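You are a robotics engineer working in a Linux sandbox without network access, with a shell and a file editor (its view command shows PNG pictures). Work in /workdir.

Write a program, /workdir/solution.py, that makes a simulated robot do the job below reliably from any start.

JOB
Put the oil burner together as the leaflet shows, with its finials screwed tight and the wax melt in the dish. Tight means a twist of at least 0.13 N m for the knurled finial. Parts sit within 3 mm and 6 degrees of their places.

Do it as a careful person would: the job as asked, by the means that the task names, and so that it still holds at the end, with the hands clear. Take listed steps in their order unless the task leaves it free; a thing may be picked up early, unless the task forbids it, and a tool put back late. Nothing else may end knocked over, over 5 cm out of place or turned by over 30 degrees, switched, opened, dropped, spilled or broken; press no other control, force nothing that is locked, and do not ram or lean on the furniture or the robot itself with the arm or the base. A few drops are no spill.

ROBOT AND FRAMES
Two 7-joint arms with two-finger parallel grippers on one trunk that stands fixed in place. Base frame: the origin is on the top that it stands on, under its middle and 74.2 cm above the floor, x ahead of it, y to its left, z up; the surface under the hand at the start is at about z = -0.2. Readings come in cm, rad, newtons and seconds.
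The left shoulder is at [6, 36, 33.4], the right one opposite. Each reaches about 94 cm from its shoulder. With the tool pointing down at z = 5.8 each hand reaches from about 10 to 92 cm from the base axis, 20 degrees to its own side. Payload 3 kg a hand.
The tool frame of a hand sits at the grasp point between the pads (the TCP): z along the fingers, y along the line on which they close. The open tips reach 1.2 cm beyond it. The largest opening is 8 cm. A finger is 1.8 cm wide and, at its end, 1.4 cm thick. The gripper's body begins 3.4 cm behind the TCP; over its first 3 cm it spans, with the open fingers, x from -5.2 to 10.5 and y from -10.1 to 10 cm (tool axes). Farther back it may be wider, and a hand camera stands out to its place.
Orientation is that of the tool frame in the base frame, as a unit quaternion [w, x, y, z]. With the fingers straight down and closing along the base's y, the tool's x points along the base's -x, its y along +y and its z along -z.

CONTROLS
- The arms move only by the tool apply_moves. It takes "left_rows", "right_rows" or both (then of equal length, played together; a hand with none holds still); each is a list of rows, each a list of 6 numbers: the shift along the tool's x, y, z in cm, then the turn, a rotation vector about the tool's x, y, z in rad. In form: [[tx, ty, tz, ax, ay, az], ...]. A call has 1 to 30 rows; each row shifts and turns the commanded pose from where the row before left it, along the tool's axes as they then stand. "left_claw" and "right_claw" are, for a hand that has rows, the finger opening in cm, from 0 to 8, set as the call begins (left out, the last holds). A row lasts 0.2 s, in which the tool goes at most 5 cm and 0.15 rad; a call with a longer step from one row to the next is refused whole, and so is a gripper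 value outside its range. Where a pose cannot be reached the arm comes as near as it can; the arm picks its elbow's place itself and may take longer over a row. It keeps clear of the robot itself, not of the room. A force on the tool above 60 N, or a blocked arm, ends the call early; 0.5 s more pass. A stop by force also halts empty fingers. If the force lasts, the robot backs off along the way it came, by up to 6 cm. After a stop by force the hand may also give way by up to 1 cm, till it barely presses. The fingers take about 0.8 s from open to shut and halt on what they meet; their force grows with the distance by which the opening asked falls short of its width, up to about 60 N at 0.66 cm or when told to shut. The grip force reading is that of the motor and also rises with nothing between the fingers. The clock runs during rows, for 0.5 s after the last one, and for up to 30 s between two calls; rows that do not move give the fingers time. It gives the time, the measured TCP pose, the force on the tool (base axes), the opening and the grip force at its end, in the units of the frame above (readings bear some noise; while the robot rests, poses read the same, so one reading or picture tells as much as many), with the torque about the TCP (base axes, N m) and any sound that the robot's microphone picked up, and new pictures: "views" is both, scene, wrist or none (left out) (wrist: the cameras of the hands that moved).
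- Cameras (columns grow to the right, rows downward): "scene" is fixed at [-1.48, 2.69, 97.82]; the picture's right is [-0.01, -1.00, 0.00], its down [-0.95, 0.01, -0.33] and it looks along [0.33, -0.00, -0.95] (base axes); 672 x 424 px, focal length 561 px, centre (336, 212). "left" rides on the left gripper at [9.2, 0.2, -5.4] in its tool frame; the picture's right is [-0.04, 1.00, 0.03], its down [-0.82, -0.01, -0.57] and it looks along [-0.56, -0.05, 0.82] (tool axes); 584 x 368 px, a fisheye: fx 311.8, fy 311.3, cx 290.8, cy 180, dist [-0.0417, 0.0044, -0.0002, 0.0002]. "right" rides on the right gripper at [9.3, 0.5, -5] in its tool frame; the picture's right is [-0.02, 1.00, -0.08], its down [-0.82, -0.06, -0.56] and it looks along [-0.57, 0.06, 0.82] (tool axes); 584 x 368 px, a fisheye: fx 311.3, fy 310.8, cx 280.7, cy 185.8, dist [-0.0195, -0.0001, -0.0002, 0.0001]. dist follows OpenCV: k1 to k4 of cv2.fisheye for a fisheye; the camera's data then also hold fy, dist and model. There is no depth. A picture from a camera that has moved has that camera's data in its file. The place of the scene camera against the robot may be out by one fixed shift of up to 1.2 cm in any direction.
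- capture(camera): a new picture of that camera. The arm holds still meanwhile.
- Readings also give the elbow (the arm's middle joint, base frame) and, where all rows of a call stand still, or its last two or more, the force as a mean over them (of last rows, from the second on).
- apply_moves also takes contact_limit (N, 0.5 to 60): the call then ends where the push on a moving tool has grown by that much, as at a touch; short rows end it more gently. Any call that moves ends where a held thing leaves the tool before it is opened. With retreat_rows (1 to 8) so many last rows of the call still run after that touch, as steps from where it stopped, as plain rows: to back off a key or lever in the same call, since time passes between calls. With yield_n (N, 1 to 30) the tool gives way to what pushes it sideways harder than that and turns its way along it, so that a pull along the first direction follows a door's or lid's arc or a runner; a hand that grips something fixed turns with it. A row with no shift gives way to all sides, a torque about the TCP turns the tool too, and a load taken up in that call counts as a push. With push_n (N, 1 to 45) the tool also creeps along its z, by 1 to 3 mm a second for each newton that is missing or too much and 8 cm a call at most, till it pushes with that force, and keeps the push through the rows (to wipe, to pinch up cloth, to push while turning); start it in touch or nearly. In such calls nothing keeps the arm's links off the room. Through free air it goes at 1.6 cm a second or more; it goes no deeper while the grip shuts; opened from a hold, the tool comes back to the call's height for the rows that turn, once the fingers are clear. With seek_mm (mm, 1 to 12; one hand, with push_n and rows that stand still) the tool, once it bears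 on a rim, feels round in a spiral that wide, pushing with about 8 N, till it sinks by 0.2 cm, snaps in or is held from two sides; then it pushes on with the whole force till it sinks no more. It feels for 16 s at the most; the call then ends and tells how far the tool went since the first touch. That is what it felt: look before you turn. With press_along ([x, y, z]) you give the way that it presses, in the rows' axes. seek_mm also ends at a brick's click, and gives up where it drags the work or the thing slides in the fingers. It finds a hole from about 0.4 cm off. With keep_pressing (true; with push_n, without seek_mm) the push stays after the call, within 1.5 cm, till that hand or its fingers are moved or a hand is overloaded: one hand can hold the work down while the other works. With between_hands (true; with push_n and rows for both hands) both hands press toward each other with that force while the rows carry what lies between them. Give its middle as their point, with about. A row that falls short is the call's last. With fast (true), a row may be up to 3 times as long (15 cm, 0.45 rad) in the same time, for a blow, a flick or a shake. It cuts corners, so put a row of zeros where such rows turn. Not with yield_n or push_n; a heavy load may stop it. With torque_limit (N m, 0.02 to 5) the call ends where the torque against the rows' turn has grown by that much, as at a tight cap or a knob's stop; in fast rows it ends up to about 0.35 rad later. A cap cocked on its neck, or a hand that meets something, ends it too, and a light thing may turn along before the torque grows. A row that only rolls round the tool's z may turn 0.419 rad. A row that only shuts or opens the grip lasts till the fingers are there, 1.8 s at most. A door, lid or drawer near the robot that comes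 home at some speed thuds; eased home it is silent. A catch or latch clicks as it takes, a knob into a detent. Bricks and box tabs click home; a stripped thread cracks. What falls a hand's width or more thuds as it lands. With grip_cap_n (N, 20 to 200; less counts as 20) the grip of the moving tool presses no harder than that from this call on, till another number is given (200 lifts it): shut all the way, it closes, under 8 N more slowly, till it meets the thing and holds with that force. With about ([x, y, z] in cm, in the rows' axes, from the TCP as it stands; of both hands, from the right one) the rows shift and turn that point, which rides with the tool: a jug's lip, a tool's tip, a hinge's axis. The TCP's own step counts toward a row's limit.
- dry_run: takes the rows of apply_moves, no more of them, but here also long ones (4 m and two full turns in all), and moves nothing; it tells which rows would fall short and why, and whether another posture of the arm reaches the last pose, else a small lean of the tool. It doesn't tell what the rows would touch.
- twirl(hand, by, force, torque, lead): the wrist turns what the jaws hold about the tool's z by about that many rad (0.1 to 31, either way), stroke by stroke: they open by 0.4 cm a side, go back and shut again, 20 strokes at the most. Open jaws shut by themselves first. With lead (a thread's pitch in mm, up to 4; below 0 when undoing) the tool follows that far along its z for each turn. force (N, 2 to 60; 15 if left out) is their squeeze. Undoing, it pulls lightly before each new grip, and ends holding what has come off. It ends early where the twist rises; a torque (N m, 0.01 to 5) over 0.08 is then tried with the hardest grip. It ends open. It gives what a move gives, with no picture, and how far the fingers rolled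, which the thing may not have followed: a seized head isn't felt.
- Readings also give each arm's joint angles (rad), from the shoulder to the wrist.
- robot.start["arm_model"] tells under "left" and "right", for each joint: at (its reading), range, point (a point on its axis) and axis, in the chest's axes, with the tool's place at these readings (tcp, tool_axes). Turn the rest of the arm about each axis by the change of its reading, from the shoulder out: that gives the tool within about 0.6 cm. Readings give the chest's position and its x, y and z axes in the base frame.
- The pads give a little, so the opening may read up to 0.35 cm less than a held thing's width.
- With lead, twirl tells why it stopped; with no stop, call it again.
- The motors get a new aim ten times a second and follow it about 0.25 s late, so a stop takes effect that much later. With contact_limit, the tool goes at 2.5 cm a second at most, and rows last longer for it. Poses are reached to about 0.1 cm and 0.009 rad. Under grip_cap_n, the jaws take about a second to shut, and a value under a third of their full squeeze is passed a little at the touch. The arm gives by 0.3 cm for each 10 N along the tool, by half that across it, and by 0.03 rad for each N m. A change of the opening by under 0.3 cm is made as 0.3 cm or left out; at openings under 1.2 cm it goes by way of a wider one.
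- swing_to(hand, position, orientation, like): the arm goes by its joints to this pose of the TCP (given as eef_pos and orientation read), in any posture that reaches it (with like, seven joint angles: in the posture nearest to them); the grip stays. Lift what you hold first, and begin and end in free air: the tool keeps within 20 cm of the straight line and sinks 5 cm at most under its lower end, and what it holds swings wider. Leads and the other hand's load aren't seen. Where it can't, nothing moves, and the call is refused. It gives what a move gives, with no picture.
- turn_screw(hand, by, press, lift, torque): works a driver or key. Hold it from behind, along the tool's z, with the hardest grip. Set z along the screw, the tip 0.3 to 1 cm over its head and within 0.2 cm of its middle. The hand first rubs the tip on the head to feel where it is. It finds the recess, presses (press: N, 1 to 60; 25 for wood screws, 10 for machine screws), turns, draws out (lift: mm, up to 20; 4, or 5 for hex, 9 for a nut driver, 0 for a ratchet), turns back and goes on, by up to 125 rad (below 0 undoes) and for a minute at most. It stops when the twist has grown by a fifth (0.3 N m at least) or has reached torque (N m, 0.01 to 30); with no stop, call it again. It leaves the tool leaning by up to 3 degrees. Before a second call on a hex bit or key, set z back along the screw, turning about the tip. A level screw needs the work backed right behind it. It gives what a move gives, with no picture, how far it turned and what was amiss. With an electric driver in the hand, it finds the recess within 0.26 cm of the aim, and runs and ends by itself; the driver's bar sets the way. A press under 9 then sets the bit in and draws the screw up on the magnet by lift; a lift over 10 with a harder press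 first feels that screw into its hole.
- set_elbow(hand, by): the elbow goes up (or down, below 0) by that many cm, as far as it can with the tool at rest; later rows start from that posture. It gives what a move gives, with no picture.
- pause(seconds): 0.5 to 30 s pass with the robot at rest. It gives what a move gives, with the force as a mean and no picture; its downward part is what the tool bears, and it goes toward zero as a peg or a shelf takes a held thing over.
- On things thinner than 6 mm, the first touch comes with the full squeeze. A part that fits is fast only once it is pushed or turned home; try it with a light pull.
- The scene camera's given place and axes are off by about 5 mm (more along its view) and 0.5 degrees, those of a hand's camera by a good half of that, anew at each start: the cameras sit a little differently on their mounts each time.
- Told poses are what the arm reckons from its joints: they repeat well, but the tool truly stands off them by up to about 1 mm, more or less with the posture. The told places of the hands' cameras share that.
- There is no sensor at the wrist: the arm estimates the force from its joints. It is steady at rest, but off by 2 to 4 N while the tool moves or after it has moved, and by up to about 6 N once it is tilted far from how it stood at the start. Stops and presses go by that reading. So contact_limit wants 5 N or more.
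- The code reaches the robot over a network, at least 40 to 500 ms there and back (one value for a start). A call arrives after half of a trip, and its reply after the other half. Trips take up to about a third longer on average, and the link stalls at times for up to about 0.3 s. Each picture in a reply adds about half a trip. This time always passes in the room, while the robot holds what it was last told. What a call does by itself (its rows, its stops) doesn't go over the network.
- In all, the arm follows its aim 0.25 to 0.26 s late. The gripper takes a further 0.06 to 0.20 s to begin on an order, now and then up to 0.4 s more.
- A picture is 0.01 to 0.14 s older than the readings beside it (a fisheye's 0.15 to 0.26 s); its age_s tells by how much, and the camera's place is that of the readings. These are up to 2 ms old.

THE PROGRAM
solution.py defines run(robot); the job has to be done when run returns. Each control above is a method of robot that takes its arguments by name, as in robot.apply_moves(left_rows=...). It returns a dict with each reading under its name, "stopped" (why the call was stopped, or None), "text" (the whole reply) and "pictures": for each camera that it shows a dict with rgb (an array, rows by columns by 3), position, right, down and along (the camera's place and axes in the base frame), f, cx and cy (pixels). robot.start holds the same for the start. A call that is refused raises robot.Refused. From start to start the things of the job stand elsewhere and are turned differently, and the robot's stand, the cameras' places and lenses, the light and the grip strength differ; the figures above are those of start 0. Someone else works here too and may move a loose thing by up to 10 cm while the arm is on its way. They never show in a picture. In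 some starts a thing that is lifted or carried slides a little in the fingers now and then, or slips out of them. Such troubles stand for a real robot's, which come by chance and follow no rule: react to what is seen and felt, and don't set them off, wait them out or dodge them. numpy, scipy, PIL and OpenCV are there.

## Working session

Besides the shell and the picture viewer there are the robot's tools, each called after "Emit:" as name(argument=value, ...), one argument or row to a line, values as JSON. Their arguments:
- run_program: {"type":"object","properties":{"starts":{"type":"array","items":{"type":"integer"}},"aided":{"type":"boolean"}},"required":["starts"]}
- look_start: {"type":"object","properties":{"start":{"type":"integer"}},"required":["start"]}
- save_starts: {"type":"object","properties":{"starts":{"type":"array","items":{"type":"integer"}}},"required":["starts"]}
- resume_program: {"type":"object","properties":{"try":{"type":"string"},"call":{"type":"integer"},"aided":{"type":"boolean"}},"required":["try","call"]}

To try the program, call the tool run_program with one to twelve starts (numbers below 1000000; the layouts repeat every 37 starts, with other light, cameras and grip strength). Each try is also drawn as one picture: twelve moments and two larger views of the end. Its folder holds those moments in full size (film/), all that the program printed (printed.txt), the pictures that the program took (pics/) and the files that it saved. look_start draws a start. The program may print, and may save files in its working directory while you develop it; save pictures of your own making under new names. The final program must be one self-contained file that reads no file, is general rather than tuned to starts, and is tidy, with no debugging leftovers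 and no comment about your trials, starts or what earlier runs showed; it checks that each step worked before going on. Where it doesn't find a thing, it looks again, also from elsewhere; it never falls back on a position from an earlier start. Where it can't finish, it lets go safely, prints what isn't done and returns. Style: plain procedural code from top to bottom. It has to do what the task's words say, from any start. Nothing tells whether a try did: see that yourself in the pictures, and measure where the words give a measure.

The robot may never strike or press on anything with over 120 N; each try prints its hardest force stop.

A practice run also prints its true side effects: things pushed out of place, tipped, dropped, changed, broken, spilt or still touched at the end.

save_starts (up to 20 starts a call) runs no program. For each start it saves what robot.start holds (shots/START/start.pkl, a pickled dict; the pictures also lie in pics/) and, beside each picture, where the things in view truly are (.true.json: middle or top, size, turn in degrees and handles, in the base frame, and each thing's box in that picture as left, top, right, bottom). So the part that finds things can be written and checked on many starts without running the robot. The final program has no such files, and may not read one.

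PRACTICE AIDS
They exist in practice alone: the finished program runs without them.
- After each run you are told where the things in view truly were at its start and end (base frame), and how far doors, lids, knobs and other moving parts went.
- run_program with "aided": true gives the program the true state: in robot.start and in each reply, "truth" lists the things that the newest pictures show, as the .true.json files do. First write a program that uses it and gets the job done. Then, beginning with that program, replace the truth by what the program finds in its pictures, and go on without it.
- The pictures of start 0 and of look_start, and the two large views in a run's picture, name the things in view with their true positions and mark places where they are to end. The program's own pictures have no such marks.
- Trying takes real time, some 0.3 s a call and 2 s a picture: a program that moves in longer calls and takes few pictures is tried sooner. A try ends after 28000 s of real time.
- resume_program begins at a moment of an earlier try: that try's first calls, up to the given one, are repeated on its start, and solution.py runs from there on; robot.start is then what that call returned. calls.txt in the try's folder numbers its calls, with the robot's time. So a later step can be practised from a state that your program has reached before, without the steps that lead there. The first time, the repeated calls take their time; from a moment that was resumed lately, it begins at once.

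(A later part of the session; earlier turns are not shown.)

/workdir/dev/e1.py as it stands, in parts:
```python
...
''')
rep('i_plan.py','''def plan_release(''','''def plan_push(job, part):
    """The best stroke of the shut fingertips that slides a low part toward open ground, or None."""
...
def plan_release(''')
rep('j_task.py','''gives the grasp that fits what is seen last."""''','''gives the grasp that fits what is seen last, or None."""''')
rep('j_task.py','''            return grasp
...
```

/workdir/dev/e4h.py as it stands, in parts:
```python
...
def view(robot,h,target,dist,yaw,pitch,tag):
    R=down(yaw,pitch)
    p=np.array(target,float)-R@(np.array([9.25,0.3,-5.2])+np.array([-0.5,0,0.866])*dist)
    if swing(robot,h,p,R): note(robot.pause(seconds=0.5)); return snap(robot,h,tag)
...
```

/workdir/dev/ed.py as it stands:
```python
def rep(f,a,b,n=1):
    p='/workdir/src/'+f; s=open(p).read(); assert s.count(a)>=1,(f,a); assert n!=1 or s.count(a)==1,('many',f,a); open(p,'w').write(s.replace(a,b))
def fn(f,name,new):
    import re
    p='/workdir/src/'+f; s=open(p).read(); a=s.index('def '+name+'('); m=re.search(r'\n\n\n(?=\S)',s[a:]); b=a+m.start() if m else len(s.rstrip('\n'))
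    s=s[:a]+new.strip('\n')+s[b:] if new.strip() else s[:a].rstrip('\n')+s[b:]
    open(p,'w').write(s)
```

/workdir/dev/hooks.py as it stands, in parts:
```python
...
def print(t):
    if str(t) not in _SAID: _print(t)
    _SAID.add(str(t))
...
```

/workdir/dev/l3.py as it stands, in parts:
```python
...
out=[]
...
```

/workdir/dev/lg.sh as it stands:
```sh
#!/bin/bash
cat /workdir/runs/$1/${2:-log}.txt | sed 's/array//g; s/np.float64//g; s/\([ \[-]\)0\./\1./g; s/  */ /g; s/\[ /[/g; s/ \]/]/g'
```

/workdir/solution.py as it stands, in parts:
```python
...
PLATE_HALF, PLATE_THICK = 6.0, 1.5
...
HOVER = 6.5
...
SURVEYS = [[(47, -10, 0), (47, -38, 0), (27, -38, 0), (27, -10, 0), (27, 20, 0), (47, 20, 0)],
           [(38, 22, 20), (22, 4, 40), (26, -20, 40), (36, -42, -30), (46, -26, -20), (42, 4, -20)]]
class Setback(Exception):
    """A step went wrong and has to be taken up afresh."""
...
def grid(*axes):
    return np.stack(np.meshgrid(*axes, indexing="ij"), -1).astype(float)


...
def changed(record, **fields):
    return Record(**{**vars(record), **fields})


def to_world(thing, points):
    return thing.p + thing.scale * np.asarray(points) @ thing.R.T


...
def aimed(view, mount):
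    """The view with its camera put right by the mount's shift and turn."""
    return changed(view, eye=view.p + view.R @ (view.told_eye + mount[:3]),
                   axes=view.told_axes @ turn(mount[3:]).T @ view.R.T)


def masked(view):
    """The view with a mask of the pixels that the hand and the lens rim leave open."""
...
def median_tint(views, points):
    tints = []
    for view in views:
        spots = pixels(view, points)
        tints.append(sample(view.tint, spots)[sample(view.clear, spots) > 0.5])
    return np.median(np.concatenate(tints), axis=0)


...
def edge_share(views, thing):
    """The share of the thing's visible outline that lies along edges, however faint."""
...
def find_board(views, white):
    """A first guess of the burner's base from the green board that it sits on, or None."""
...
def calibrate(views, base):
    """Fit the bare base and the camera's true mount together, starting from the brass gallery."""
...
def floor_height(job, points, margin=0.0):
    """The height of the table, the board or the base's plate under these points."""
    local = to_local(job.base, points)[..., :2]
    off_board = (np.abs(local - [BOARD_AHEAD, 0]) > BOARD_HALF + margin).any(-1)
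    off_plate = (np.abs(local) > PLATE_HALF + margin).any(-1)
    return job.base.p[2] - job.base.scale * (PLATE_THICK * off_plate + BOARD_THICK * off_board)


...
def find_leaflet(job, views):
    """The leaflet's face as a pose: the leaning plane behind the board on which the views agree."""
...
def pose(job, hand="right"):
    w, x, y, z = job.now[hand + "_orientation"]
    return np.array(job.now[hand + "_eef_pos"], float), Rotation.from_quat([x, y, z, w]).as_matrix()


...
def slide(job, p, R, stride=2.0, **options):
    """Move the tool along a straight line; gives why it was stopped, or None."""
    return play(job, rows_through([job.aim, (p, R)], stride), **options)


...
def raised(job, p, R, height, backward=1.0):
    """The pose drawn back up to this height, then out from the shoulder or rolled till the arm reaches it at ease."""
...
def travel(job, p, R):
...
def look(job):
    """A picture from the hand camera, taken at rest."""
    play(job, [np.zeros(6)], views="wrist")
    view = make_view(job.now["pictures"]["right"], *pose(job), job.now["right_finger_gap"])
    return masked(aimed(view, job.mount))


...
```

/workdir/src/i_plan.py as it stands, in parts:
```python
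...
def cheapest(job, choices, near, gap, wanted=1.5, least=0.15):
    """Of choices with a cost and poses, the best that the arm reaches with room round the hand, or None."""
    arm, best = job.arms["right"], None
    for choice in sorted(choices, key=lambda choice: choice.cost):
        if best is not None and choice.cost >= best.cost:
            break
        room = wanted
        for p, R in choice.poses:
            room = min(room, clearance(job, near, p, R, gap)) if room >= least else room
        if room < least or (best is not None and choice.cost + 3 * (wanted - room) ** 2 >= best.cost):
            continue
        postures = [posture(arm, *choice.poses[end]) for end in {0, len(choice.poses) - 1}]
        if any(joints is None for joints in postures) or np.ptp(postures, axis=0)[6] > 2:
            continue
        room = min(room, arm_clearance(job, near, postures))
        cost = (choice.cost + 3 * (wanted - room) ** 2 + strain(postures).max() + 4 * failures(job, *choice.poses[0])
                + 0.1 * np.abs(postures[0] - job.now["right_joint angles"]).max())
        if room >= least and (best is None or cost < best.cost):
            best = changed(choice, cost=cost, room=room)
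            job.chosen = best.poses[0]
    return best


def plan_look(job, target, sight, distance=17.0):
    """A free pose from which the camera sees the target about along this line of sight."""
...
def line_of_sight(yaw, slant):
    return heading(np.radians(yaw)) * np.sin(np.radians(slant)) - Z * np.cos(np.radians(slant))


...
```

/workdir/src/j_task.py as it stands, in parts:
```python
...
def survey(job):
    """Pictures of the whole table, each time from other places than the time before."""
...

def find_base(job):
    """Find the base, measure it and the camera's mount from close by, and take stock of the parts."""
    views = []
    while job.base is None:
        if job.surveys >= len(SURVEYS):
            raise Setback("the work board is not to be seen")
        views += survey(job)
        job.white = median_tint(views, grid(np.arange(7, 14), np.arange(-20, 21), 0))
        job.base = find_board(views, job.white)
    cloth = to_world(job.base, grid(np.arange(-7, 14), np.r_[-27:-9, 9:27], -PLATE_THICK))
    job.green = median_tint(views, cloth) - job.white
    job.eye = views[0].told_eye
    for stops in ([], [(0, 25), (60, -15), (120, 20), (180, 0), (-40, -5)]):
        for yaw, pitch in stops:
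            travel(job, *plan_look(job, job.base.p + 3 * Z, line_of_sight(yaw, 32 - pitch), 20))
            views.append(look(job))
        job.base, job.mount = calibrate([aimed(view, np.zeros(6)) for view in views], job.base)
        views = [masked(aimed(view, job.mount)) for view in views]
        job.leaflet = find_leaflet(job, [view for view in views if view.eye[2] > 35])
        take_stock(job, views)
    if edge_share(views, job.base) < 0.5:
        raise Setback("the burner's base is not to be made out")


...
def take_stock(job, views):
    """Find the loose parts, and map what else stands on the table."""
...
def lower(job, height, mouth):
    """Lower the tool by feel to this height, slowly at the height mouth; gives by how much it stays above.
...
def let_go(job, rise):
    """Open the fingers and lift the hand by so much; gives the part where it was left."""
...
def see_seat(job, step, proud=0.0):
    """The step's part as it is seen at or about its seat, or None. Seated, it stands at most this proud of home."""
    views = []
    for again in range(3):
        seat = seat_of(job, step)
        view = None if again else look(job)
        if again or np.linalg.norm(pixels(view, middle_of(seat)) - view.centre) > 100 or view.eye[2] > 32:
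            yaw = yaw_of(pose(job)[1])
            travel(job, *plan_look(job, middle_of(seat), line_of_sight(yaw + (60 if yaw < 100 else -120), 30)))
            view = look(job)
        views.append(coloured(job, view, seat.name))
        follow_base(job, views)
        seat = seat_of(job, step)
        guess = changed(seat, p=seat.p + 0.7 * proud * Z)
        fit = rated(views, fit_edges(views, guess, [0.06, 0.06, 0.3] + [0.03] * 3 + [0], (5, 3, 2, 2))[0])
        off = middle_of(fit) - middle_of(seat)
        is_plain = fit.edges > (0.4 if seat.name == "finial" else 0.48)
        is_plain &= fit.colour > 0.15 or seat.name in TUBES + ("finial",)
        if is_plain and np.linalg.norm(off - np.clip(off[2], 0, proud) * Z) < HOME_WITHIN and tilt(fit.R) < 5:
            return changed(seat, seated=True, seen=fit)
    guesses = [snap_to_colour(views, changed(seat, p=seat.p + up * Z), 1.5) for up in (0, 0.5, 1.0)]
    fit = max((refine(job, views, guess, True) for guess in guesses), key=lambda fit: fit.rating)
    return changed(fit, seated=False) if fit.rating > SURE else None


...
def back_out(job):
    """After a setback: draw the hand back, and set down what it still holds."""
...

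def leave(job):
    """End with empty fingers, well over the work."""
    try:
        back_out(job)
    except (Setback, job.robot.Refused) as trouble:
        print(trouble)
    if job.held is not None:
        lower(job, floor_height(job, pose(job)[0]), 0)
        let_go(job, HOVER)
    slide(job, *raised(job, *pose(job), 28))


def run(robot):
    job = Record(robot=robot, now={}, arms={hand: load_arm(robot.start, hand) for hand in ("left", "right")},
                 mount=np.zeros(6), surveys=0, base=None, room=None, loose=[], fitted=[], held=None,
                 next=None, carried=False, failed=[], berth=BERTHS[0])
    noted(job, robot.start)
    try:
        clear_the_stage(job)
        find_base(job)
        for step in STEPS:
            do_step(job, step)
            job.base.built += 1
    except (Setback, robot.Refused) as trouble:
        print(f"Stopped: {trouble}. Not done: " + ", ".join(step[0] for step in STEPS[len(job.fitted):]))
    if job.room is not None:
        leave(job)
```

Emit:
run_program(
  starts=[163,164,165,166,167,168],
  aided=true,
)

```text
start 163: the program ran to its end; ended at 725 s after 404 calls; force stops 0; side effects: none; picture: runs/034_start163/film.png
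truly, at the start (base frame, cm): candle cup middle [26.6, -27.8, 1.3], turned 96.0 degrees; pink tea light middle [14.1, -19.8, 0.4], turned 178.0 degrees; glass wind shield middle [40.1, -48.2, 2.2], turned -38.0 degrees; brass dish ring middle [39.2, 10.5, 1.6], turned 97.0 degrees; wooden column middle [26.3, 4.6, 4.0], turned 54.0 degrees; wooden column middle [26.3, 11.6, 4.0], turned -78.0 degrees; wooden column middle [27.9, 14.4, 4.0], turned -16.0 degrees; ceramic dish middle [16.6, -46.4, 0.5], turned 78.0 degrees; lavender wax melt middle [35.1, -26.5, 1.3], turned 97.0 degrees; knurled finial middle [42.7, -23.8, 1.5], turned -110.0 degrees; knurled finial middle [44.1, -18.9, 1.5], turned 132.0 degrees; knurled finial middle [40.2, -36.1, 1.5], turned 77.0 degrees; oil burner leaflet middle [59.6, -12.3, 12.8], turned -90.0 degrees; wrapped toilet roll middle [60.6, -49.9, 4.5], turned 132.0 degrees; green work board middle [33.0, -8.8, 0.6], turned -93.0 degrees; marble burner base middle [29.6, -8.7, 5.5], turned -93.0 degrees
truly, at the end (base frame, cm): candle cup middle [29.6, -8.6, 2.8], turned 84.0 degrees; pink tea light middle [29.7, -8.5, 3.9], turned 96.0 degrees; glass wind shield middle [29.6, -8.6, 4.6], turned 9.0 degrees; brass dish ring middle [29.1, -9.5, 9.4], turned 148.0 degrees; wooden column middle [34.3, -8.8, 5.6], turned -18.0 degrees; wooden column middle [27.2, -12.4, 5.6], turned -100.0 degrees; wooden column middle [27.5, -4.6, 5.6], turned -110.0 degrees; ceramic dish middle [16.6, -46.4, 0.5], turned 78.0 degrees; lavender wax melt middle [35.1, -26.5, 1.3], turned 97.0 degrees; knurled finial middle [42.7, -23.8, 1.5], turned -110.0 degrees; knurled finial middle [44.1, -18.9, 1.5], turned 132.0 degrees; knurled finial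 middle [40.2, -36.1, 1.5], turned 77.0 degrees; marble burner base middle [29.6, -8.6, 5.5], turned -92.0 degrees; green work board middle [33.0, -8.8, 0.6], turned -93.0 degrees; spray bottle trigger middle [28.2, 44.2, 22.0], turned to -0.0 degrees (shut 0.0, open 20.0); oil burner leaflet middle [59.6, -12.3, 12.8], turned -90.0 degrees
truly, parts that move: spray bottle trigger turns from 0 (shut) to 20 (open) degrees: -0 at the start, -0 to -0 on the way, -0 at the end
cup: the cup slipped out of the fingers
ring: the ring slipped out of the fingers
Stopped: enough. Not done: finial, finial, finial, dish, melt
fitted 7 clock 724.6 cpu 79

start 164: the program ran to its end; ended at 659 s after 413 calls; force stops 0; side effects: none; picture: runs/034_start164/film.png
truly, at the start (base frame, cm): candle cup middle [14.1, -0.4, 0.8], turned 26.0 degrees; pink tea light middle [26.5, -22.2, 1.6], turned 63.0 degrees; glass wind shield middle [42.2, -21.5, 3.4], turned 44.0 degrees; brass dish ring middle [36.9, 10.1, 1.9], turned 82.0 degrees; wooden column middle [24.2, 4.8, 4.4], turned 72.0 degrees; wooden column middle [25.6, 8.1, 4.4], turned 160.0 degrees; wooden column middle [25.3, 14.2, 4.4], turned 156.0 degrees; ceramic dish middle [49.1, -36.7, 0.9], turned 104.0 degrees; lavender wax melt middle [29.8, -46.1, 0.8], turned -179.0 degrees; knurled finial middle [45.3, -10.1, 0.8], turned 56.0 degrees; knurled finial middle [37.9, -41.1, 0.8], turned 136.0 degrees; knurled finial middle [36.8, -2.4, 1.8], turned -47.0 degrees; spray bottle trigger middle [79.3, 30.9, 33.4], turned to -0.0 degrees (shut 0.0, open 20.0); spray bottle middle [80.6, 27.5, 24.4], turned -69.0 degrees; blue t-shirt middle [45.0, 37.5, 2.7], its own corners (two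 of the hem, then the upper outer ends) [[38.8, 39.7, 0.1], [41.1, 30.8, 0.1], [43.9, 27.9, 0.0], [41.1, 46.0, 0.0]], the middle of its top edge [54.8, 34.8, 0.1], 20% lying open; oil burner leaflet middle [58.5, -9.6, 13.2], turned -95.0 degrees
truly, at the end (base frame, cm): pink tea light middle [27.2, -8.4, 4.2], turned 9.0 degrees; glass wind shield middle [27.1, -8.4, 4.9], turned -89.0 degrees; brass dish ring middle [26.6, -9.2, 9.7], turned 145.0 degrees; wooden column middle [31.7, -8.7, 5.9], turned 19.0 degrees; wooden column middle [25.2, -4.3, 5.9], turned 156.0 degrees; wooden column middle [24.6, -12.2, 5.9], turned 134.0 degrees; ceramic dish middle [49.1, -36.7, 0.9], turned 104.0 degrees; lavender wax melt middle [29.8, -46.1, 0.8], turned -179.0 degrees; knurled finial middle [45.3, -10.1, 0.8], turned 56.0 degrees; knurled finial middle [37.9, -41.1, 0.8], turned 136.0 degrees; knurled finial middle [36.8, -2.4, 1.8], turned -47.0 degrees; marble burner base middle [27.2, -8.4, 5.8], turned -94.0 degrees; green work board middle [30.5, -8.6, 1.0], turned -94.0 degrees; oil burner leaflet middle [58.5, -9.6, 13.2], turned -95.0 degrees
truly, parts that move: spray bottle trigger turns from 0 (shut) to 20 (open) degrees: -0 at the start, -0 to -0 on the way, -0 at the end; clothes peg jaw turns from 0 (shut) to 21 (open) degrees: -0 at the start, -0 to -0 on the way, -0 at the end
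cup: the cup slipped out of the fingers
ring: the ring slipped out of the fingers
Stopped: enough. Not done: finial, finial, finial, dish, melt
fitted 7 clock 658.8 cpu 76

start 165: the program ran to its end; ended at 798 s after 456 calls; force stops 0; side effects: none; picture: runs/034_start165/film.png
truly, at the start (base frame, cm): candle cup middle [12.0, 8.6, 0.7], turned 92.0 degrees; pink tea light middle [19.7, -7.8, 1.3], turned 78.0 degrees; glass wind shield middle [47.9, -22.8, 2.4], turned -28.0 degrees; brass dish ring middle [35.9, 34.2, 1.8], turned -109.0 degrees; wooden column middle [24.2, 27.3, 4.2], turned 74.0 degrees; wooden column middle [23.3, 33.7, 4.2], turned -142.0 degrees; wooden column middle [22.1, 36.8, 4.2], turned 141.0 degrees; ceramic dish middle [32.5, -10.9, 1.7], turned -123.0 degrees; lavender wax melt middle [37.0, -22.5, 0.7], turned -2.0 degrees; knurled finial middle [18.4, -22.0, 0.9], turned 74.0 degrees; knurled finial middle [33.2, 2.7, 1.7], turned 35.0 degrees; knurled finial middle [38.4, 7.6, 1.7], turned 88.0 degrees; oil burner leaflet middle [56.0, 19.1, 13.2], turned -91.0 degrees; deodorant can middle [23.6, 58.9, 8.2], turned 65.0 degrees; cleanser dispenser middle [62.0, -17.3, 8.8], turned 36.0 degrees; blue t-shirt middle [41.4, 62.4, 2.7], its own corners (two of the hem, then the upper outer ends) [[35.0, 63.9, 0.1], [38.2, 55.3, 0.1], [41.3, 52.7, 0.0], [36.6, 70.4, 0.0]], the middle of its top edge [51.4, 60.7, 0.1], 20% lying open
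truly, at the end (base frame, cm): candle cup middle [28.4, 15.0, 3.0], turned -102.0 degrees; pink tea light middle [28.5, 15.0, 4.0], turned 59.0 degrees; glass wind shield middle [28.4, 15.0, 4.8], turned -6.0 degrees; brass dish ring middle [29.4, 15.1, 9.4], turned -88.0 degrees; wooden column middle [32.8, 15.2, 5.7], turned -1.0 degrees; wooden column middle [26.1, 18.7, 5.7], turned -140.0 degrees; wooden column middle [26.4, 11.2, 5.7], turned -147.0 degrees; ceramic dish middle [32.5, -10.9, 1.7], turned -123.0 degrees; lavender wax melt middle [37.0, -22.5, 0.7], turned -2.0 degrees; knurled finial middle [18.4, -22.0, 0.9], turned 74.0 degrees; knurled finial middle [33.2, 2.7, 1.7], turned 35.0 degrees; knurled finial middle [38.4, 7.6, 1.7], turned 88.0 degrees; marble burner base middle [28.4, 15.0, 5.6], turned -88.0 degrees; green work board middle [31.7, 15.1, 1.0], turned -88.0 degrees; oil burner leaflet middle [56.0, 19.1, 13.2], turned -91.0 degrees; blue t-shirt middle [41.4, 62.4, 2.7], its own corners (two of the hem, then the upper outer ends) [[35.0, 63.9, 0.1], [38.2, 55.3, 0.1], [41.3, 52.7, 0.0], [36.6, 70.4, 0.0]], the middle of its top edge [51.4, 60.7, 0.1], 20% lying open
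truly, parts that move: clothes peg jaw turns from 0 (shut) to 21 (open) degrees: -0 at the start, -0 to -0 on the way, -0 at the end
cup: the cup slipped out of the fingers
column: there is no clear way for the arm
ring: the ring slipped out of the fingers
Stopped: enough. Not done: finial, finial, finial, dish, melt
fitted 7 clock 797.6 cpu 91

start 166: the program ran to its end; ended at 712 s after 415 calls; force stops 0; side effects: none; picture: runs/034_start166/film.png
truly, at the start (base frame, cm): candle cup middle [31.6, -21.1, 1.5], turned -94.0 degrees; pink tea light middle [14.5, 13.3, 0.6], turned -163.0 degrees; glass wind shield middle [39.8, -11.2, 3.3], turned -41.0 degrees; brass dish ring middle [36.3, 23.8, 1.8], turned 89.0 degrees; wooden column middle [24.4, 17.1, 4.2], turned -65.0 degrees; wooden column middle [25.7, 21.4, 4.2], turned -135.0 degrees; wooden column middle [23.5, 29.3, 4.2], turned -52.0 degrees; ceramic dish middle [20.7, -21.7, 1.6], turned 67.0 degrees; lavender wax melt middle [43.6, -16.6, 1.5], turned -22.0 degrees; knurled finial middle [27.7, -34.4, 0.8], turned 50.0 degrees; knurled finial middle [47.4, -2.6, 0.7], turned -103.0 degrees; knurled finial middle [18.4, -34.3, 0.8], turned -30.0 degrees; wrapped toilet roll middle [51.5, -37.6, 4.8], turned -162.0 degrees; clothes peg jaw middle [86.9, -20.6, 11.3], turned to -0.0 degrees (shut 0.0, open 21.0); clothes peg middle [87.2, -21.5, 11.3], turned -157.0 degrees; oil burner leaflet middle [58.2, 5.6, 13.1], turned -85.0 degrees
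truly, at the end (base frame, cm): candle cup middle [28.6, 4.5, 3.0], turned 139.0 degrees; pink tea light middle [28.6, 4.4, 4.0], turned 0.0 degrees; glass wind shield middle [28.6, 4.4, 4.8], turned -29.0 degrees; brass dish ring middle [28.1, 5.3, 9.5], turned 32.0 degrees; wooden column middle [33.1, 4.6, 5.7], turned -101.0 degrees; wooden column middle [26.2, 8.2, 5.7], turned -163.0 degrees; wooden column middle [26.5, 0.4, 5.7], turned -88.0 degrees; ceramic dish middle [20.7, -21.7, 1.6], turned 67.0 degrees; lavender wax melt middle [43.6, -16.6, 1.5], turned -22.0 degrees; knurled finial middle [27.7, -34.4, 0.8], turned 50.0 degrees; knurled finial middle [47.4, -2.6, 0.7], turned -103.0 degrees; knurled finial middle [18.4, -34.3, 0.8], turned -30.0 degrees; marble burner base middle [28.6, 4.4, 5.6], turned -88.0 degrees; green work board middle [31.9, 4.5, 0.9], turned -88.0 degrees; oil burner leaflet middle [58.2, 5.6, 13.1], turned -85.0 degrees; blue t-shirt middle [41.8, 51.8, 2.6], its own corners (two of the hem, then the upper outer ends) [[35.4, 53.4, 0.0], [38.6, 44.8, 0.0], [41.7, 42.2, -0.1], [37.1, 59.9, -0.1]], the middle of its top edge [51.8, 50.1, 0.0], 20% lying open
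truly, parts that move: clothes peg jaw turns from 0 (shut) to 21 (open) degrees: -0 at the start, -0 to -0 on the way, -0 at the end; clothes peg jaw turns from 0 (shut) to 21 (open) degrees: -0 at the start, -0 to -0 on the way, -0 at the end; clothes peg jaw turns from 0 (shut) to 21 (open) degrees: -0 at the start, -0 to -0 on the way, -0 at the end; spray bottle trigger turns from 0 (shut) to 20 (open) degrees: -0 at the start, -0 to -0 on the way, -0 at the end
cup: the cup slipped out of the fingers
ring: the ring slipped out of the fingers
Stopped: enough. Not done: finial, finial, finial, dish, melt
fitted 7 clock 711.5 cpu 80

start 167: the program ran to its end; ended at 890 s after 483 calls; force stops 0; side effects: none; picture: runs/034_start167/film.png
truly, at the start (base frame, cm): candle cup middle [15.6, -2.4, 0.0], turned -85.0 degrees; pink tea light middle [25.7, -22.6, 0.9], turned 131.0 degrees; glass wind shield middle [43.4, 1.7, 2.8], turned 151.0 degrees; brass dish ring middle [38.1, 10.5, 1.2], turned 88.0 degrees; wooden column middle [24.9, 5.1, 3.8], turned -129.0 degrees; wooden column middle [22.9, 9.1, 3.8], turned 0.0 degrees; wooden column middle [26.3, 14.9, 3.8], turned -46.0 degrees; ceramic dish middle [24.3, -46.4, 0.2], turned 130.0 degrees; lavender wax melt middle [44.3, -44.9, 0.0], turned 58.0 degrees; knurled finial middle [41.7, -23.1, 1.1], turned 127.0 degrees; knurled finial middle [30.0, -37.6, 1.1], turned 17.0 degrees; knurled finial middle [43.7, -15.2, 1.1], turned 73.0 degrees; spray bottle trigger middle [88.2, 33.9, 32.7], turned to -0.0 degrees (shut 0.0, open 20.0); spray bottle middle [90.3, 30.9, 23.6], turned -55.0 degrees; oil burner leaflet middle [59.5, -5.7, 12.4], turned -87.0 degrees;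 clothes peg jaw middle [85.6, -40.6, 10.8], turned to -0.0 degrees (shut 0.0, open 21.0)
truly, at the end (base frame, cm): candle cup middle [29.6, -9.8, 2.5], turned 25.0 degrees; pink tea light middle [29.7, -9.8, 3.6], turned 119.0 degrees; glass wind shield middle [29.6, -9.6, 4.4], turned -88.0 degrees; brass dish ring middle [30.6, -9.6, 9.3], turned -88.0 degrees; wooden column middle [27.4, -13.7, 5.3], turned -149.0 degrees; wooden column middle [27.2, -5.7, 5.3], turned -20.0 degrees; wooden column middle [34.3, -9.5, 5.3], turned -85.0 degrees; ceramic dish middle [24.3, -46.4, 0.2], turned 130.0 degrees; lavender wax melt middle [44.3, -44.9, 0.0], turned 58.0 degrees; knurled finial middle [41.7, -23.1, 1.1], turned 127.0 degrees; knurled finial middle [30.0, -37.6, 1.1], turned 17.0 degrees; knurled finial middle [43.7, -15.2, 1.1], turned 73.0 degrees; marble burner base middle [29.6, -9.7, 5.2], turned -89.0 degrees; green work board middle [33.2, -9.7, 0.3], turned -89.0 degrees; oil burner leaflet middle [59.5, -5.7, 12.4], turned -87.0 degrees
truly, parts that move: spray bottle trigger turns from 0 (shut) to 20 (open) degrees: -0 at the start, -0 to -0 on the way, -0 at the end; clothes peg jaw turns from 0 (shut) to 21 (open) degrees: -0 at the start, -0 to -0 on the way, -0 at the end; clothes peg jaw turns from 0 (shut) to 21 (open) degrees: -0 at the start, -0 to -0 on the way, -0 at the end; clothes peg jaw turns from 0 (shut) to 21 (open) degrees: -0 at the start, -0 to -0 on the way, -0 at the end
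cup: the cup slipped out of the fingers
tea light: the arm does not reach the tea light this way
tea light: the fingers missed the tea light
ring: dropped
Stopped: enough. Not done: finial, finial, finial, dish, melt
fitted 7 clock 889.5 cpu 89

start 168: the program ran to its end; ended at 745 s after 405 calls; force stops 0; side effects: none; picture: runs/034_start168/film.png
truly, at the start (base frame, cm): candle cup middle [32.5, -0.8, 0.9], turned 105.0 degrees; pink tea light middle [15.5, -1.9, 0.0], turned 169.0 degrees; glass wind shield middle [54.2, -11.4, 1.8], turned 14.0 degrees; brass dish ring middle [36.4, 28.9, 1.2], turned -92.0 degrees; wooden column middle [24.6, 23.1, 3.5], turned -11.0 degrees; wooden column middle [21.9, 26.4, 3.5], turned -47.0 degrees; wooden column middle [24.1, 31.4, 3.5], turned -85.0 degrees; ceramic dish middle [46.7, -25.2, 0.2], turned -168.0 degrees; lavender wax melt middle [40.7, 12.6, 0.9], turned 45.0 degrees; knurled finial middle [22.7, -24.9, 0.2], turned -58.0 degrees; knurled finial middle [39.0, -3.9, 1.1], turned 139.0 degrees; knurled finial middle [30.3, -25.9, 0.2], turned 55.0 degrees; oil burner leaflet middle [60.0, 15.9, 12.5], turned -88.0 degrees; blue t-shirt middle [40.4, 57.3, 2.0], its own corners (two of the hem, then the upper outer ends) [[34.0, 58.6, -0.6], [37.6, 50.1, -0.6], [40.8, 47.7, -0.7], [35.3, 65.2, -0.7]], the middle of its top edge [50.5, 56.1, -0.6], 20% lying open; clothes peg middle [89.5, -5.9, 10.7], turned 150.0 degrees; clothes peg jaw middle [90.1, -5.1, 10.8], turned to -0.0 degrees (shut 0.0, open 21.0)
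truly, at the end (base frame, cm): candle cup middle [29.7, 9.4, 2.4], turned 97.0 degrees; pink tea light middle [29.8, 9.3, 3.4], turned 145.0 degrees; glass wind shield middle [29.7, 9.3, 4.1], turned 89.0 degrees; brass dish ring middle [29.1, 10.1, 8.7], turned 36.0 degrees; wooden column middle [34.1, 9.8, 5.0], turned -16.0 degrees; wooden column middle [27.1, 12.9, 5.0], turned -56.0 degrees; wooden column middle [27.8, 5.4, 5.0], turned -138.0 degrees; ceramic dish middle [46.7, -25.2, 0.2], turned -168.0 degrees; lavender wax melt middle [40.7, 12.6, 0.9], turned 45.0 degrees; knurled finial middle [22.7, -24.9, 0.2], turned -58.0 degrees; knurled finial middle [39.0, -3.9, 1.1], turned 139.0 degrees; knurled finial middle [30.3, -25.9, 0.2], turned 55.0 degrees; marble burner base middle [29.7, 9.3, 4.9], turned -85.0 degrees; green work board middle [33.0, 9.6, 0.3], turned -85.0 degrees; oil burner leaflet middle [60.0, 15.9, 12.5], turned -88.0 degrees; blue t-shirt middle [40.4, 57.3, 2.0], its own corners (two of the hem, then the upper outer ends) [[34.0, 58.6, -0.6], [37.6, 50.1, -0.6], [40.8, 47.7, -0.7], [35.3, 65.2, -0.7]], the middle of its top edge [50.5, 56.1, -0.6], 20% lying open
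truly, parts that move: clothes peg jaw turns from 0 (shut) to 21 (open) degrees: -0 at the start, -0 to -0 on the way, -0 at the end
cup: the cup slipped out of the fingers
ring: the ring slipped out of the fingers
Stopped: enough. Not done: finial, finial, finial, dish, melt
fitted 7 clock 744.8 cpu 81
```

```bash
cd /workdir && grep -c INJECT runs/034*/log.txt | tr '\n' ' '; grep -l Traceback runs/02[4-9]*/log.txt runs/03*/log.txt; cat src/c_view.py; sed -n '1,/^def board_balls/p' src/f_room.py; dev/lg.sh 034_start165 | grep -B5 -A8 "no clear way" | cut -c1-170 | head -30
```

```text
runs/034_start163/log.txt:4 runs/034_start164/log.txt:4 runs/034_start165/log.txt:4 runs/034_start166/log.txt:4 runs/034_start167/log.txt:4 runs/034_start168/log.txt:4 

# ---------------------------------------------------------------- pictures

def make_view(picture, p, R, gap):
    """A picture with the pose of the tool, and the camera's told place on the tool."""
    rgb = picture["rgb"].astype(np.float32)
    light = np.log(cv2.GaussianBlur(rgb, (0, 0), 0.8) + 6)
    axes = np.array([picture["right"], picture["down"], picture["along"]], float)
    return Record(tone=np.sqrt(rgb), tint=light[..., [0, 2]] - light[..., [1]], p=p, R=R, gap=gap,
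                  told_eye=(np.array(picture["position"]) - p) @ R, told_axes=axes @ R,
                  focal=np.array([picture["f"], picture["fy"]]), dist=picture["dist"],
                  centre=np.array([picture["cx"], picture["cy"]]))


def aimed(view, mount):
    """The view with its camera put right by the mount's shift and turn."""
    return changed(view, eye=view.p + view.R @ (view.told_eye + mount[:3]),
                   axes=view.told_axes @ turn(mount[3:]).T @ view.R.T)


def masked(view):
    """The view with a mask of the pixels that the hand and the lens rim leave open."""
    clear = np.ones(view.tone.shape[:2], np.float32)
    for side in (-1, 1):
        for profile in ([(0, 1.2), (1.5, 1.2), (1.5, -0.6), (0, -0.6)],
                        [(0.8, -0.6), (1.5, 0), (2.7, -2.2), (2.7, -4), (1, -4)]):
            corners = np.array([(x, side * (view.gap / 2 + y), z) for y, z in profile for x in (-1, 1)])
            hull = cv2.convexHull(pixels(view, view.p + corners @ view.R.T).astype(np.int32))
            cv2.fillConvexPoly(clear, hull, 0)
    rows, columns = np.indices(clear.shape)
    clear[np.hypot(columns - view.centre[0], rows - view.centre[1]) > 1.02 * view.focal[0]] = 0
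    return changed(view, clear=cv2.erode(clear, np.ones((9, 9)), borderValue=0))


def pixels(view, points):
    v = (points - view.eye) @ view.axes.T
    radius = np.maximum(flat(v), 1e-9)
    angle = np.arctan2(radius, v[..., 2])
    bent = angle * np.polyval(np.r_[view.dist[::-1], 1], np.minimum(angle, 1.3) ** 2)
    return view.centre + view.focal * v[..., :2] * (bent / radius)[..., None]


def sample(image, spots):
    """The image's values at these pixel positions, zero outside it."""
    count = spots.size // 2
    table = np.zeros((count // 1024 + 1, 1024, 2), np.float32)
    table.reshape(-1, 2)[:count] = spots.reshape(-1, 2)
    values = cv2.remap(image, table, None, cv2.INTER_LINEAR)
    return values.reshape(table.size // 2, -1)[:count].reshape(spots.shape[:-1] + image.shape[2:])


def mean_over_views(views, images, points):
    """The mean of what the views show at these points, and how many of them see each."""
    total, count = 0.0, 0.0
    for view, image in zip(views, images):
        spots = pixels(view, points)
        seen = sample(view.clear, spots)
        total, count = total + (sample(image, spots).T * seen.T).T, count + seen
    return (total.T / np.maximum(count, 1).T).T, count


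def median_tint(views, points):
    tints = []
    for view in views:
        spots = pixels(view, points)
        tints.append(sample(view.tint, spots)[sample(view.clear, spots) > 0.5])
    return np.median(np.concatenate(tints), axis=0)


# ---------------------------------------------------------------- what is in the way

def find_leaflet(job, views):
    """The leaflet's face as a pose: the leaning plane behind the board on which the views agree."""
    greys = [np.log(view.tone.mean(2) + 1) for view in views]
    prints = [np.clip((cv2.GaussianBlur(grey, (0, 0), 2.5) - cv2.GaussianBlur(grey, (0, 0), 8)) / 0.05, -1, 1)
              * view.clear for view, grey in zip(views, greys)]
    face = grid(0, np.arange(-32, 32.1, 0.8), np.arange(1, 18, 0.8))[0]
    width = int(2 * LEAFLET_HALF / 0.8)
    planes = []
    for swivel, behind in grid(np.radians(np.arange(-9, 9.1, 1.5)), np.arange(0.1, 12, 0.3)).reshape(-1, 2):
        R = job.base.R @ spin(Z, swivel) @ spin(Y, LEAFLET_LEAN)
        foot = on_floor(job, to_world(job.base, (BOARD_AHEAD + BOARD_HALF[0] + behind) * X))
        seen = np.array([sample(image, pixels(view, foot + face @ R.T)) for view, image in zip(views, prints)])
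        # Long level edges, such as the board's, would agree at any distance.
        seen -= ndimage.uniform_filter1d(seen, 11, axis=1)
        agreement = (seen.sum(0) ** 2 - 1.3 * (seen ** 2).sum(0)).sum(1)
        score = ndimage.gaussian_filter1d(np.convolve(agreement, np.ones(width), "same"), 3)
        planes.append(Record(p=foot + face[score.argmax(), 0, 1] * R[:, 1], R=R, scale=1.0, score=score.max()))
    leaflet = max(planes, key=lambda plane: plane.score)
    # The edges of the dark plan in its lowest row tell how far to the side it stands.
    shifts = np.outer(np.arange(-6.5, 6.5, 0.2), Y)
    bands = grid(0, LEAFLET_PLAN + np.array([-4, -3, 3, 4]), np.arange(2, 7, 0.5))
    light = mean_over_views(views, greys, to_world(leaflet, shifts[:, None, None] + bands))[0].mean(2)
    return changed(leaflet, p=to_world(leaflet, shifts[np.argmax(light @ [1, -1, -1, 1])]))


def open_ground(job, view):
    """The pixels that show bare table or board: smooth, of their colours, and joined to the board's surround."""
    tint = cv2.GaussianBlur(view.tint, (0, 0), 1.5) - job.white
    greenness = np.clip(tint @ job.green / (job.green @ job.green), 0, 1)
    grey = cv2.GaussianBlur(view.tone.mean(2), (0, 0), 1)
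    smooth = np.hypot(*np.gradient(grey)) < 0.13
    plain = ndimage.binary_erosion(smooth & (flat(tint - greenness[..., None] * job.green) < 0.17), iterations=2)
    labels, _ = ndimage.label(plain)
    seeds = on_floor(job, to_world(job.base, grid(np.arange(-16, 18), np.arange(-36, 37), 0).reshape(-1, 3)))
    spots = np.round(pixels(view, seeds))
    columns, rows = spots[sample(view.clear, spots) > 0.5].astype(int).T
    ground = (np.bincount(labels[rows, columns], minlength=labels.max() + 1) > 8)[labels] & plain
    return ndimage.binary_dilation(ground, iterations=4).astype(np.float32)


def past_the_edge(ground, is_open):
    """How far these ground points lie beyond the table's right edge, the line along which open ground ends."""
    outward = heading(np.radians(np.arange(-99, -80)))
    reach = ground[is_open] @ outward.T
    best = np.exp((reach - reach.max(0)) / 3).sum(0).argmax()
    return ground @ outward[best] - reach[:, best].max()


def find_clutter(job, views):
    """The cells over the table in which no view sees through to bare ground, and which of them are filled."""
    ground = on_floor(job, grid(np.arange(9, 70, 1.5), np.arange(-66, 62, 1.5), 0))
    cells = ground + np.arange(0, 30, 1.5)[:, None] * Z
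    share, seen = mean_over_views(views, [open_ground(job, view) for view in views], cells)
    filled = np.logical_and.accumulate((share < 0.15) & (seen > 0.5), axis=2)
    beyond = past_the_edge(ground, share[..., :1] > 0.5)
    filled = ndimage.binary_opening(filled & ((beyond <= 0) | (beyond > 8)), np.ones((2, 2, 2)))
    off_board = np.abs(to_local(job.base, ground)[..., :2] - [BOARD_AHEAD, 0]) > BOARD_HALF + 3
    filled &= off_board.any(-1) & ((ground[..., 0] > 18) | (np.abs(ground[..., 1]) > 47))
    local = to_local(job.leaflet, ground)
    return cells, filled & ((np.abs(local[..., 1]) > LEAFLET_HALF + 3) | (local[..., 0] < -8))


def balls(centres, radius):
    centres = np.reshape(centres, (-1, 3))
    return np.c_[centres, np.full(len(centres), radius)]


def clutter_surface(cells, filled, parts):
    """The outermost cells of whatever stands on the table besides the parts and what they hide."""
    by_parts = np.min([flat(cells - middle_of(part)) - part.radius for part in parts], axis=0, initial=np.inf)
    labels, count = ndimage.label(filled & (by_parts > 2))
    stands_alone = np.bincount(labels[(by_parts > 7) | (cells[..., 2] > 7)], minlength=count + 1) > 0
    filled = stands_alone[labels] & (labels > 0)
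    filled = (filled | (filled[..., :1] & (cells[..., 2] < 11))) & (cells[..., 2] < 27.5)
    return cells[filled & ~ndimage.binary_erosion(filled, border_value=1)]


def leaflet_balls(leaflet):
    length = LEAFLET_HEIGHT / np.cos(LEAFLET_LEAN)
    face = grid(1.75, np.linspace(-1, 1, 28) * (LEAFLET_HALF - 1.6), np.linspace(0, length - 1, 20))
    edges = to_world(leaflet, grid(0.2, [-LEAFLET_HALF, LEAFLET_HALF], np.linspace(0, length, 50)))
    under_edges = np.linspace(edges * [1, 1, 0], edges, 12)[..., ::4, :]
    return np.vstack([balls(to_world(leaflet, face), 2), balls(edges, 0.45), balls(under_edges, 0.4)])


def robot_balls(job):
    """The camera post, the parked left arm and the feet of both arms, as wide as the controller takes them."""
    _, _, joints, axes = forward(job.arms["left"], job.now["left_joint angles"])
    found = [balls([(0, 0, 0), (0, 0, 3.5)], 5.5), balls(grid(np.arange(-11.5, 7, 1.5), [-1.7, 0, 1.7], 10), 1.4),
             balls(grid(0, 0, np.arange(12, 70, 2)), 2.5),
             balls(joints[0, 1] + np.outer([-7, 0, 7], axes[0, 1]), 6),
             balls([np.linspace(joints[0, a], joints[0, a + 2], 8) for a in (1, 3)], 7)]
    for hand, girth in (("left", 10.8), ("right", 9.9)):
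        foot = job.arms[hand].point[0] * [1, 1, 0]
        found += [balls(foot + grid(0, 0, [0, 3, 6]), girth), balls(foot + 12 * Z, 10),
                  balls(foot + grid(0, 0, np.arange(15, 30, 3)), 8.2)]
    return np.vstack(found)


def board_balls(base):
441 SEAT #50 (True, ([-. , -.01, -.01]), 'column[32.77 15.17 5.53] t0 c0.67 e0.70 err[-.03 .07 -.17] T0')
446 sight #51 column[23.29 33.78 4.09] t0 c0.87 e0.70 err[-.01 .08 -.11] T0
446 SHORT l short: row 7, 8, 9, 10, 11, 12, 13, 14, 15, 16, 17, 18, 19, 20, 21, 22, 23, 24 (row 7: the arm would meet the other arm; short by .0 cm and .052 r
446 SHORT l short: row 5, 6, 7, 8, 9, 10, 11, 12, 13, 14, 15, 16, 17, 18, 19, 24 (row 5: the arm would meet the other arm; short by 2.5 cm and .0 rad; another 
446 SHORT l short: row 3, 4, 5, 6, 7, 8, 9, 10, 11, 12, 13, 14, 15, 16, 17, 18, 19, 23, 24 (row 3: the arm would meet the other arm; short by 2.0 cm and .0 rad
446 SETBACK travel there is no clear way for the arm
452 sight #52 column[23.21 33.72 4.09] t0 c0.89 e0.77 err[-.09 .02 -.11] T0
459 sight #53 column[23.27 33.74 4.09] t0 c0.48 e0.82 err[-.03 .04 -.11] T0
459 GRASP column[23.26 33.75 4.09] t0 c0.71 e0.75 err[-.04 .05 -.11] T0 direct True room 1.32 tilt 20.00 cost .74
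469 held 1.48 column[23.24 33.78 4.15] t0 c0.71 e0.75 err[-.06 .08 -.05] T0
474 grip #54 [-.01 -.01 -.03] [. -.45 .] column[26.02 18.73 15.58] t1 c0.50 e0.83 err[-.08 .03 -.02] T0
474 base True [-.01 -.02 .] .64
487 stop [26.09 18.73 8.31] [.3, 2.4, .8] ['contact_limit'] []
487 lower .12
```

```bash
cd /workdir/dev && python3 - <<'E'
from ed import *
fn('j_task.py','find_base','''
def measure_base(job, views):
    """Measure the base and the camera's mount from close by and take stock; gives whether the base is made out."""
    cloth = to_world(job.base, grid(np.arange(-7, 14), np.r_[-27:-9, 9:27], -PLATE_THICK))
    job.green = median_tint(views, cloth) - job.white
    job.eye = views[0].told_eye
    for stops in ([], [(0, 32 - 25), (60, 32 + 15), (120, 32 - 20), (180, 32), (-40, 32 + 5)]):
        for yaw, slant in stops:
            with suppress(Setback, job.robot.Refused):
                travel(job, *plan_look(job, job.base.p + 3 * Z, line_of_sight(yaw, slant), 20))
                views = views + [look(job)]
        job.base, job.mount = calibrate([aimed(view, np.zeros(6)) for view in views], job.base)
        views = [masked(aimed(view, job.mount)) for view in views]
        job.leaflet = find_leaflet(job, [view for view in views if view.eye[2] > 35])
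        take_stock(job, views)
    return edge_share(views, job.base) > 0.5


def find_base(job):
    views = []
    for _ in SURVEYS:
        views += survey(job)
        job.white = median_tint(views, grid(np.arange(7, 14), np.arange(-20, 21), 0))
        job.base = find_board(views, job.white)
        if job.base is not None and measure_base(job, views):
            return
    raise Setback("the burner's base is not to be made out")
'''.replace('32 - 25','7').replace('32 + 15','47').replace('32 - 20','12').replace('32 + 5','37'))
fn('j_task.py','leave','''
def leave(job):
    """End with empty fingers, well over the work."""
    with suppress(Setback, job.robot.Refused):
        back_out(job)
    with suppress(Setback):
        if job.held is not None:
            lower(job, floor_height(job, pose(job)[0]), 0)
            let_go(job, HOVER)
    slide(job, *raised(job, *pose(job), 28))
''')
rep('j_task.py','    if job.room is not None:\n        leave(job)','    if job.base is not None:\n        leave(job)')
rep('j_task.py','seated=True, seen=fit)','seated=True)')
rep('i_plan.py','cost=cost, room=room)','cost=cost)')
E
cat > build.sh <<'E'
#!/bin/bash
cd /workdir; if [ "$1" = final ]; then cat src/[a-z]_*.py > solution.py; else cat src/[a-z]_*.py dev/hooks.py | sed 's/seated=True)/seated=True, seen=fit)/; s/best = changed(choice, cost=cost)/best = changed(choice, cost=cost, room=room)/' > solution.py; fi
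python3 -c "import ast;ast.parse(open('solution.py').read())"; wc -l solution.py
E
./build.sh final; cd ..; awk 'length>120{print FILENAME": "FNR}' solution.py; python3 -m pyflakes solution.py 2>&1 | head; python3 - <<'E'
import ast,re
s=open('/workdir/solution.py').read(); t=ast.parse(s)
names=[n.name for n in t.body if isinstance(n,ast.FunctionDef)]+[x.id for n in t.body if isinstance(n,ast.Assign) for tt in n.targets for x in ast.walk(tt) if isinstance(x,ast.Name)]
print([n for n in names if len(re.findall(r'\b'+n+r'\b',s))<2])
E
grep -n "open(\|truth\|pickle" solution.py
```

```text
1703 solution.py
python3.13: No module named pyflakes
['run']
```

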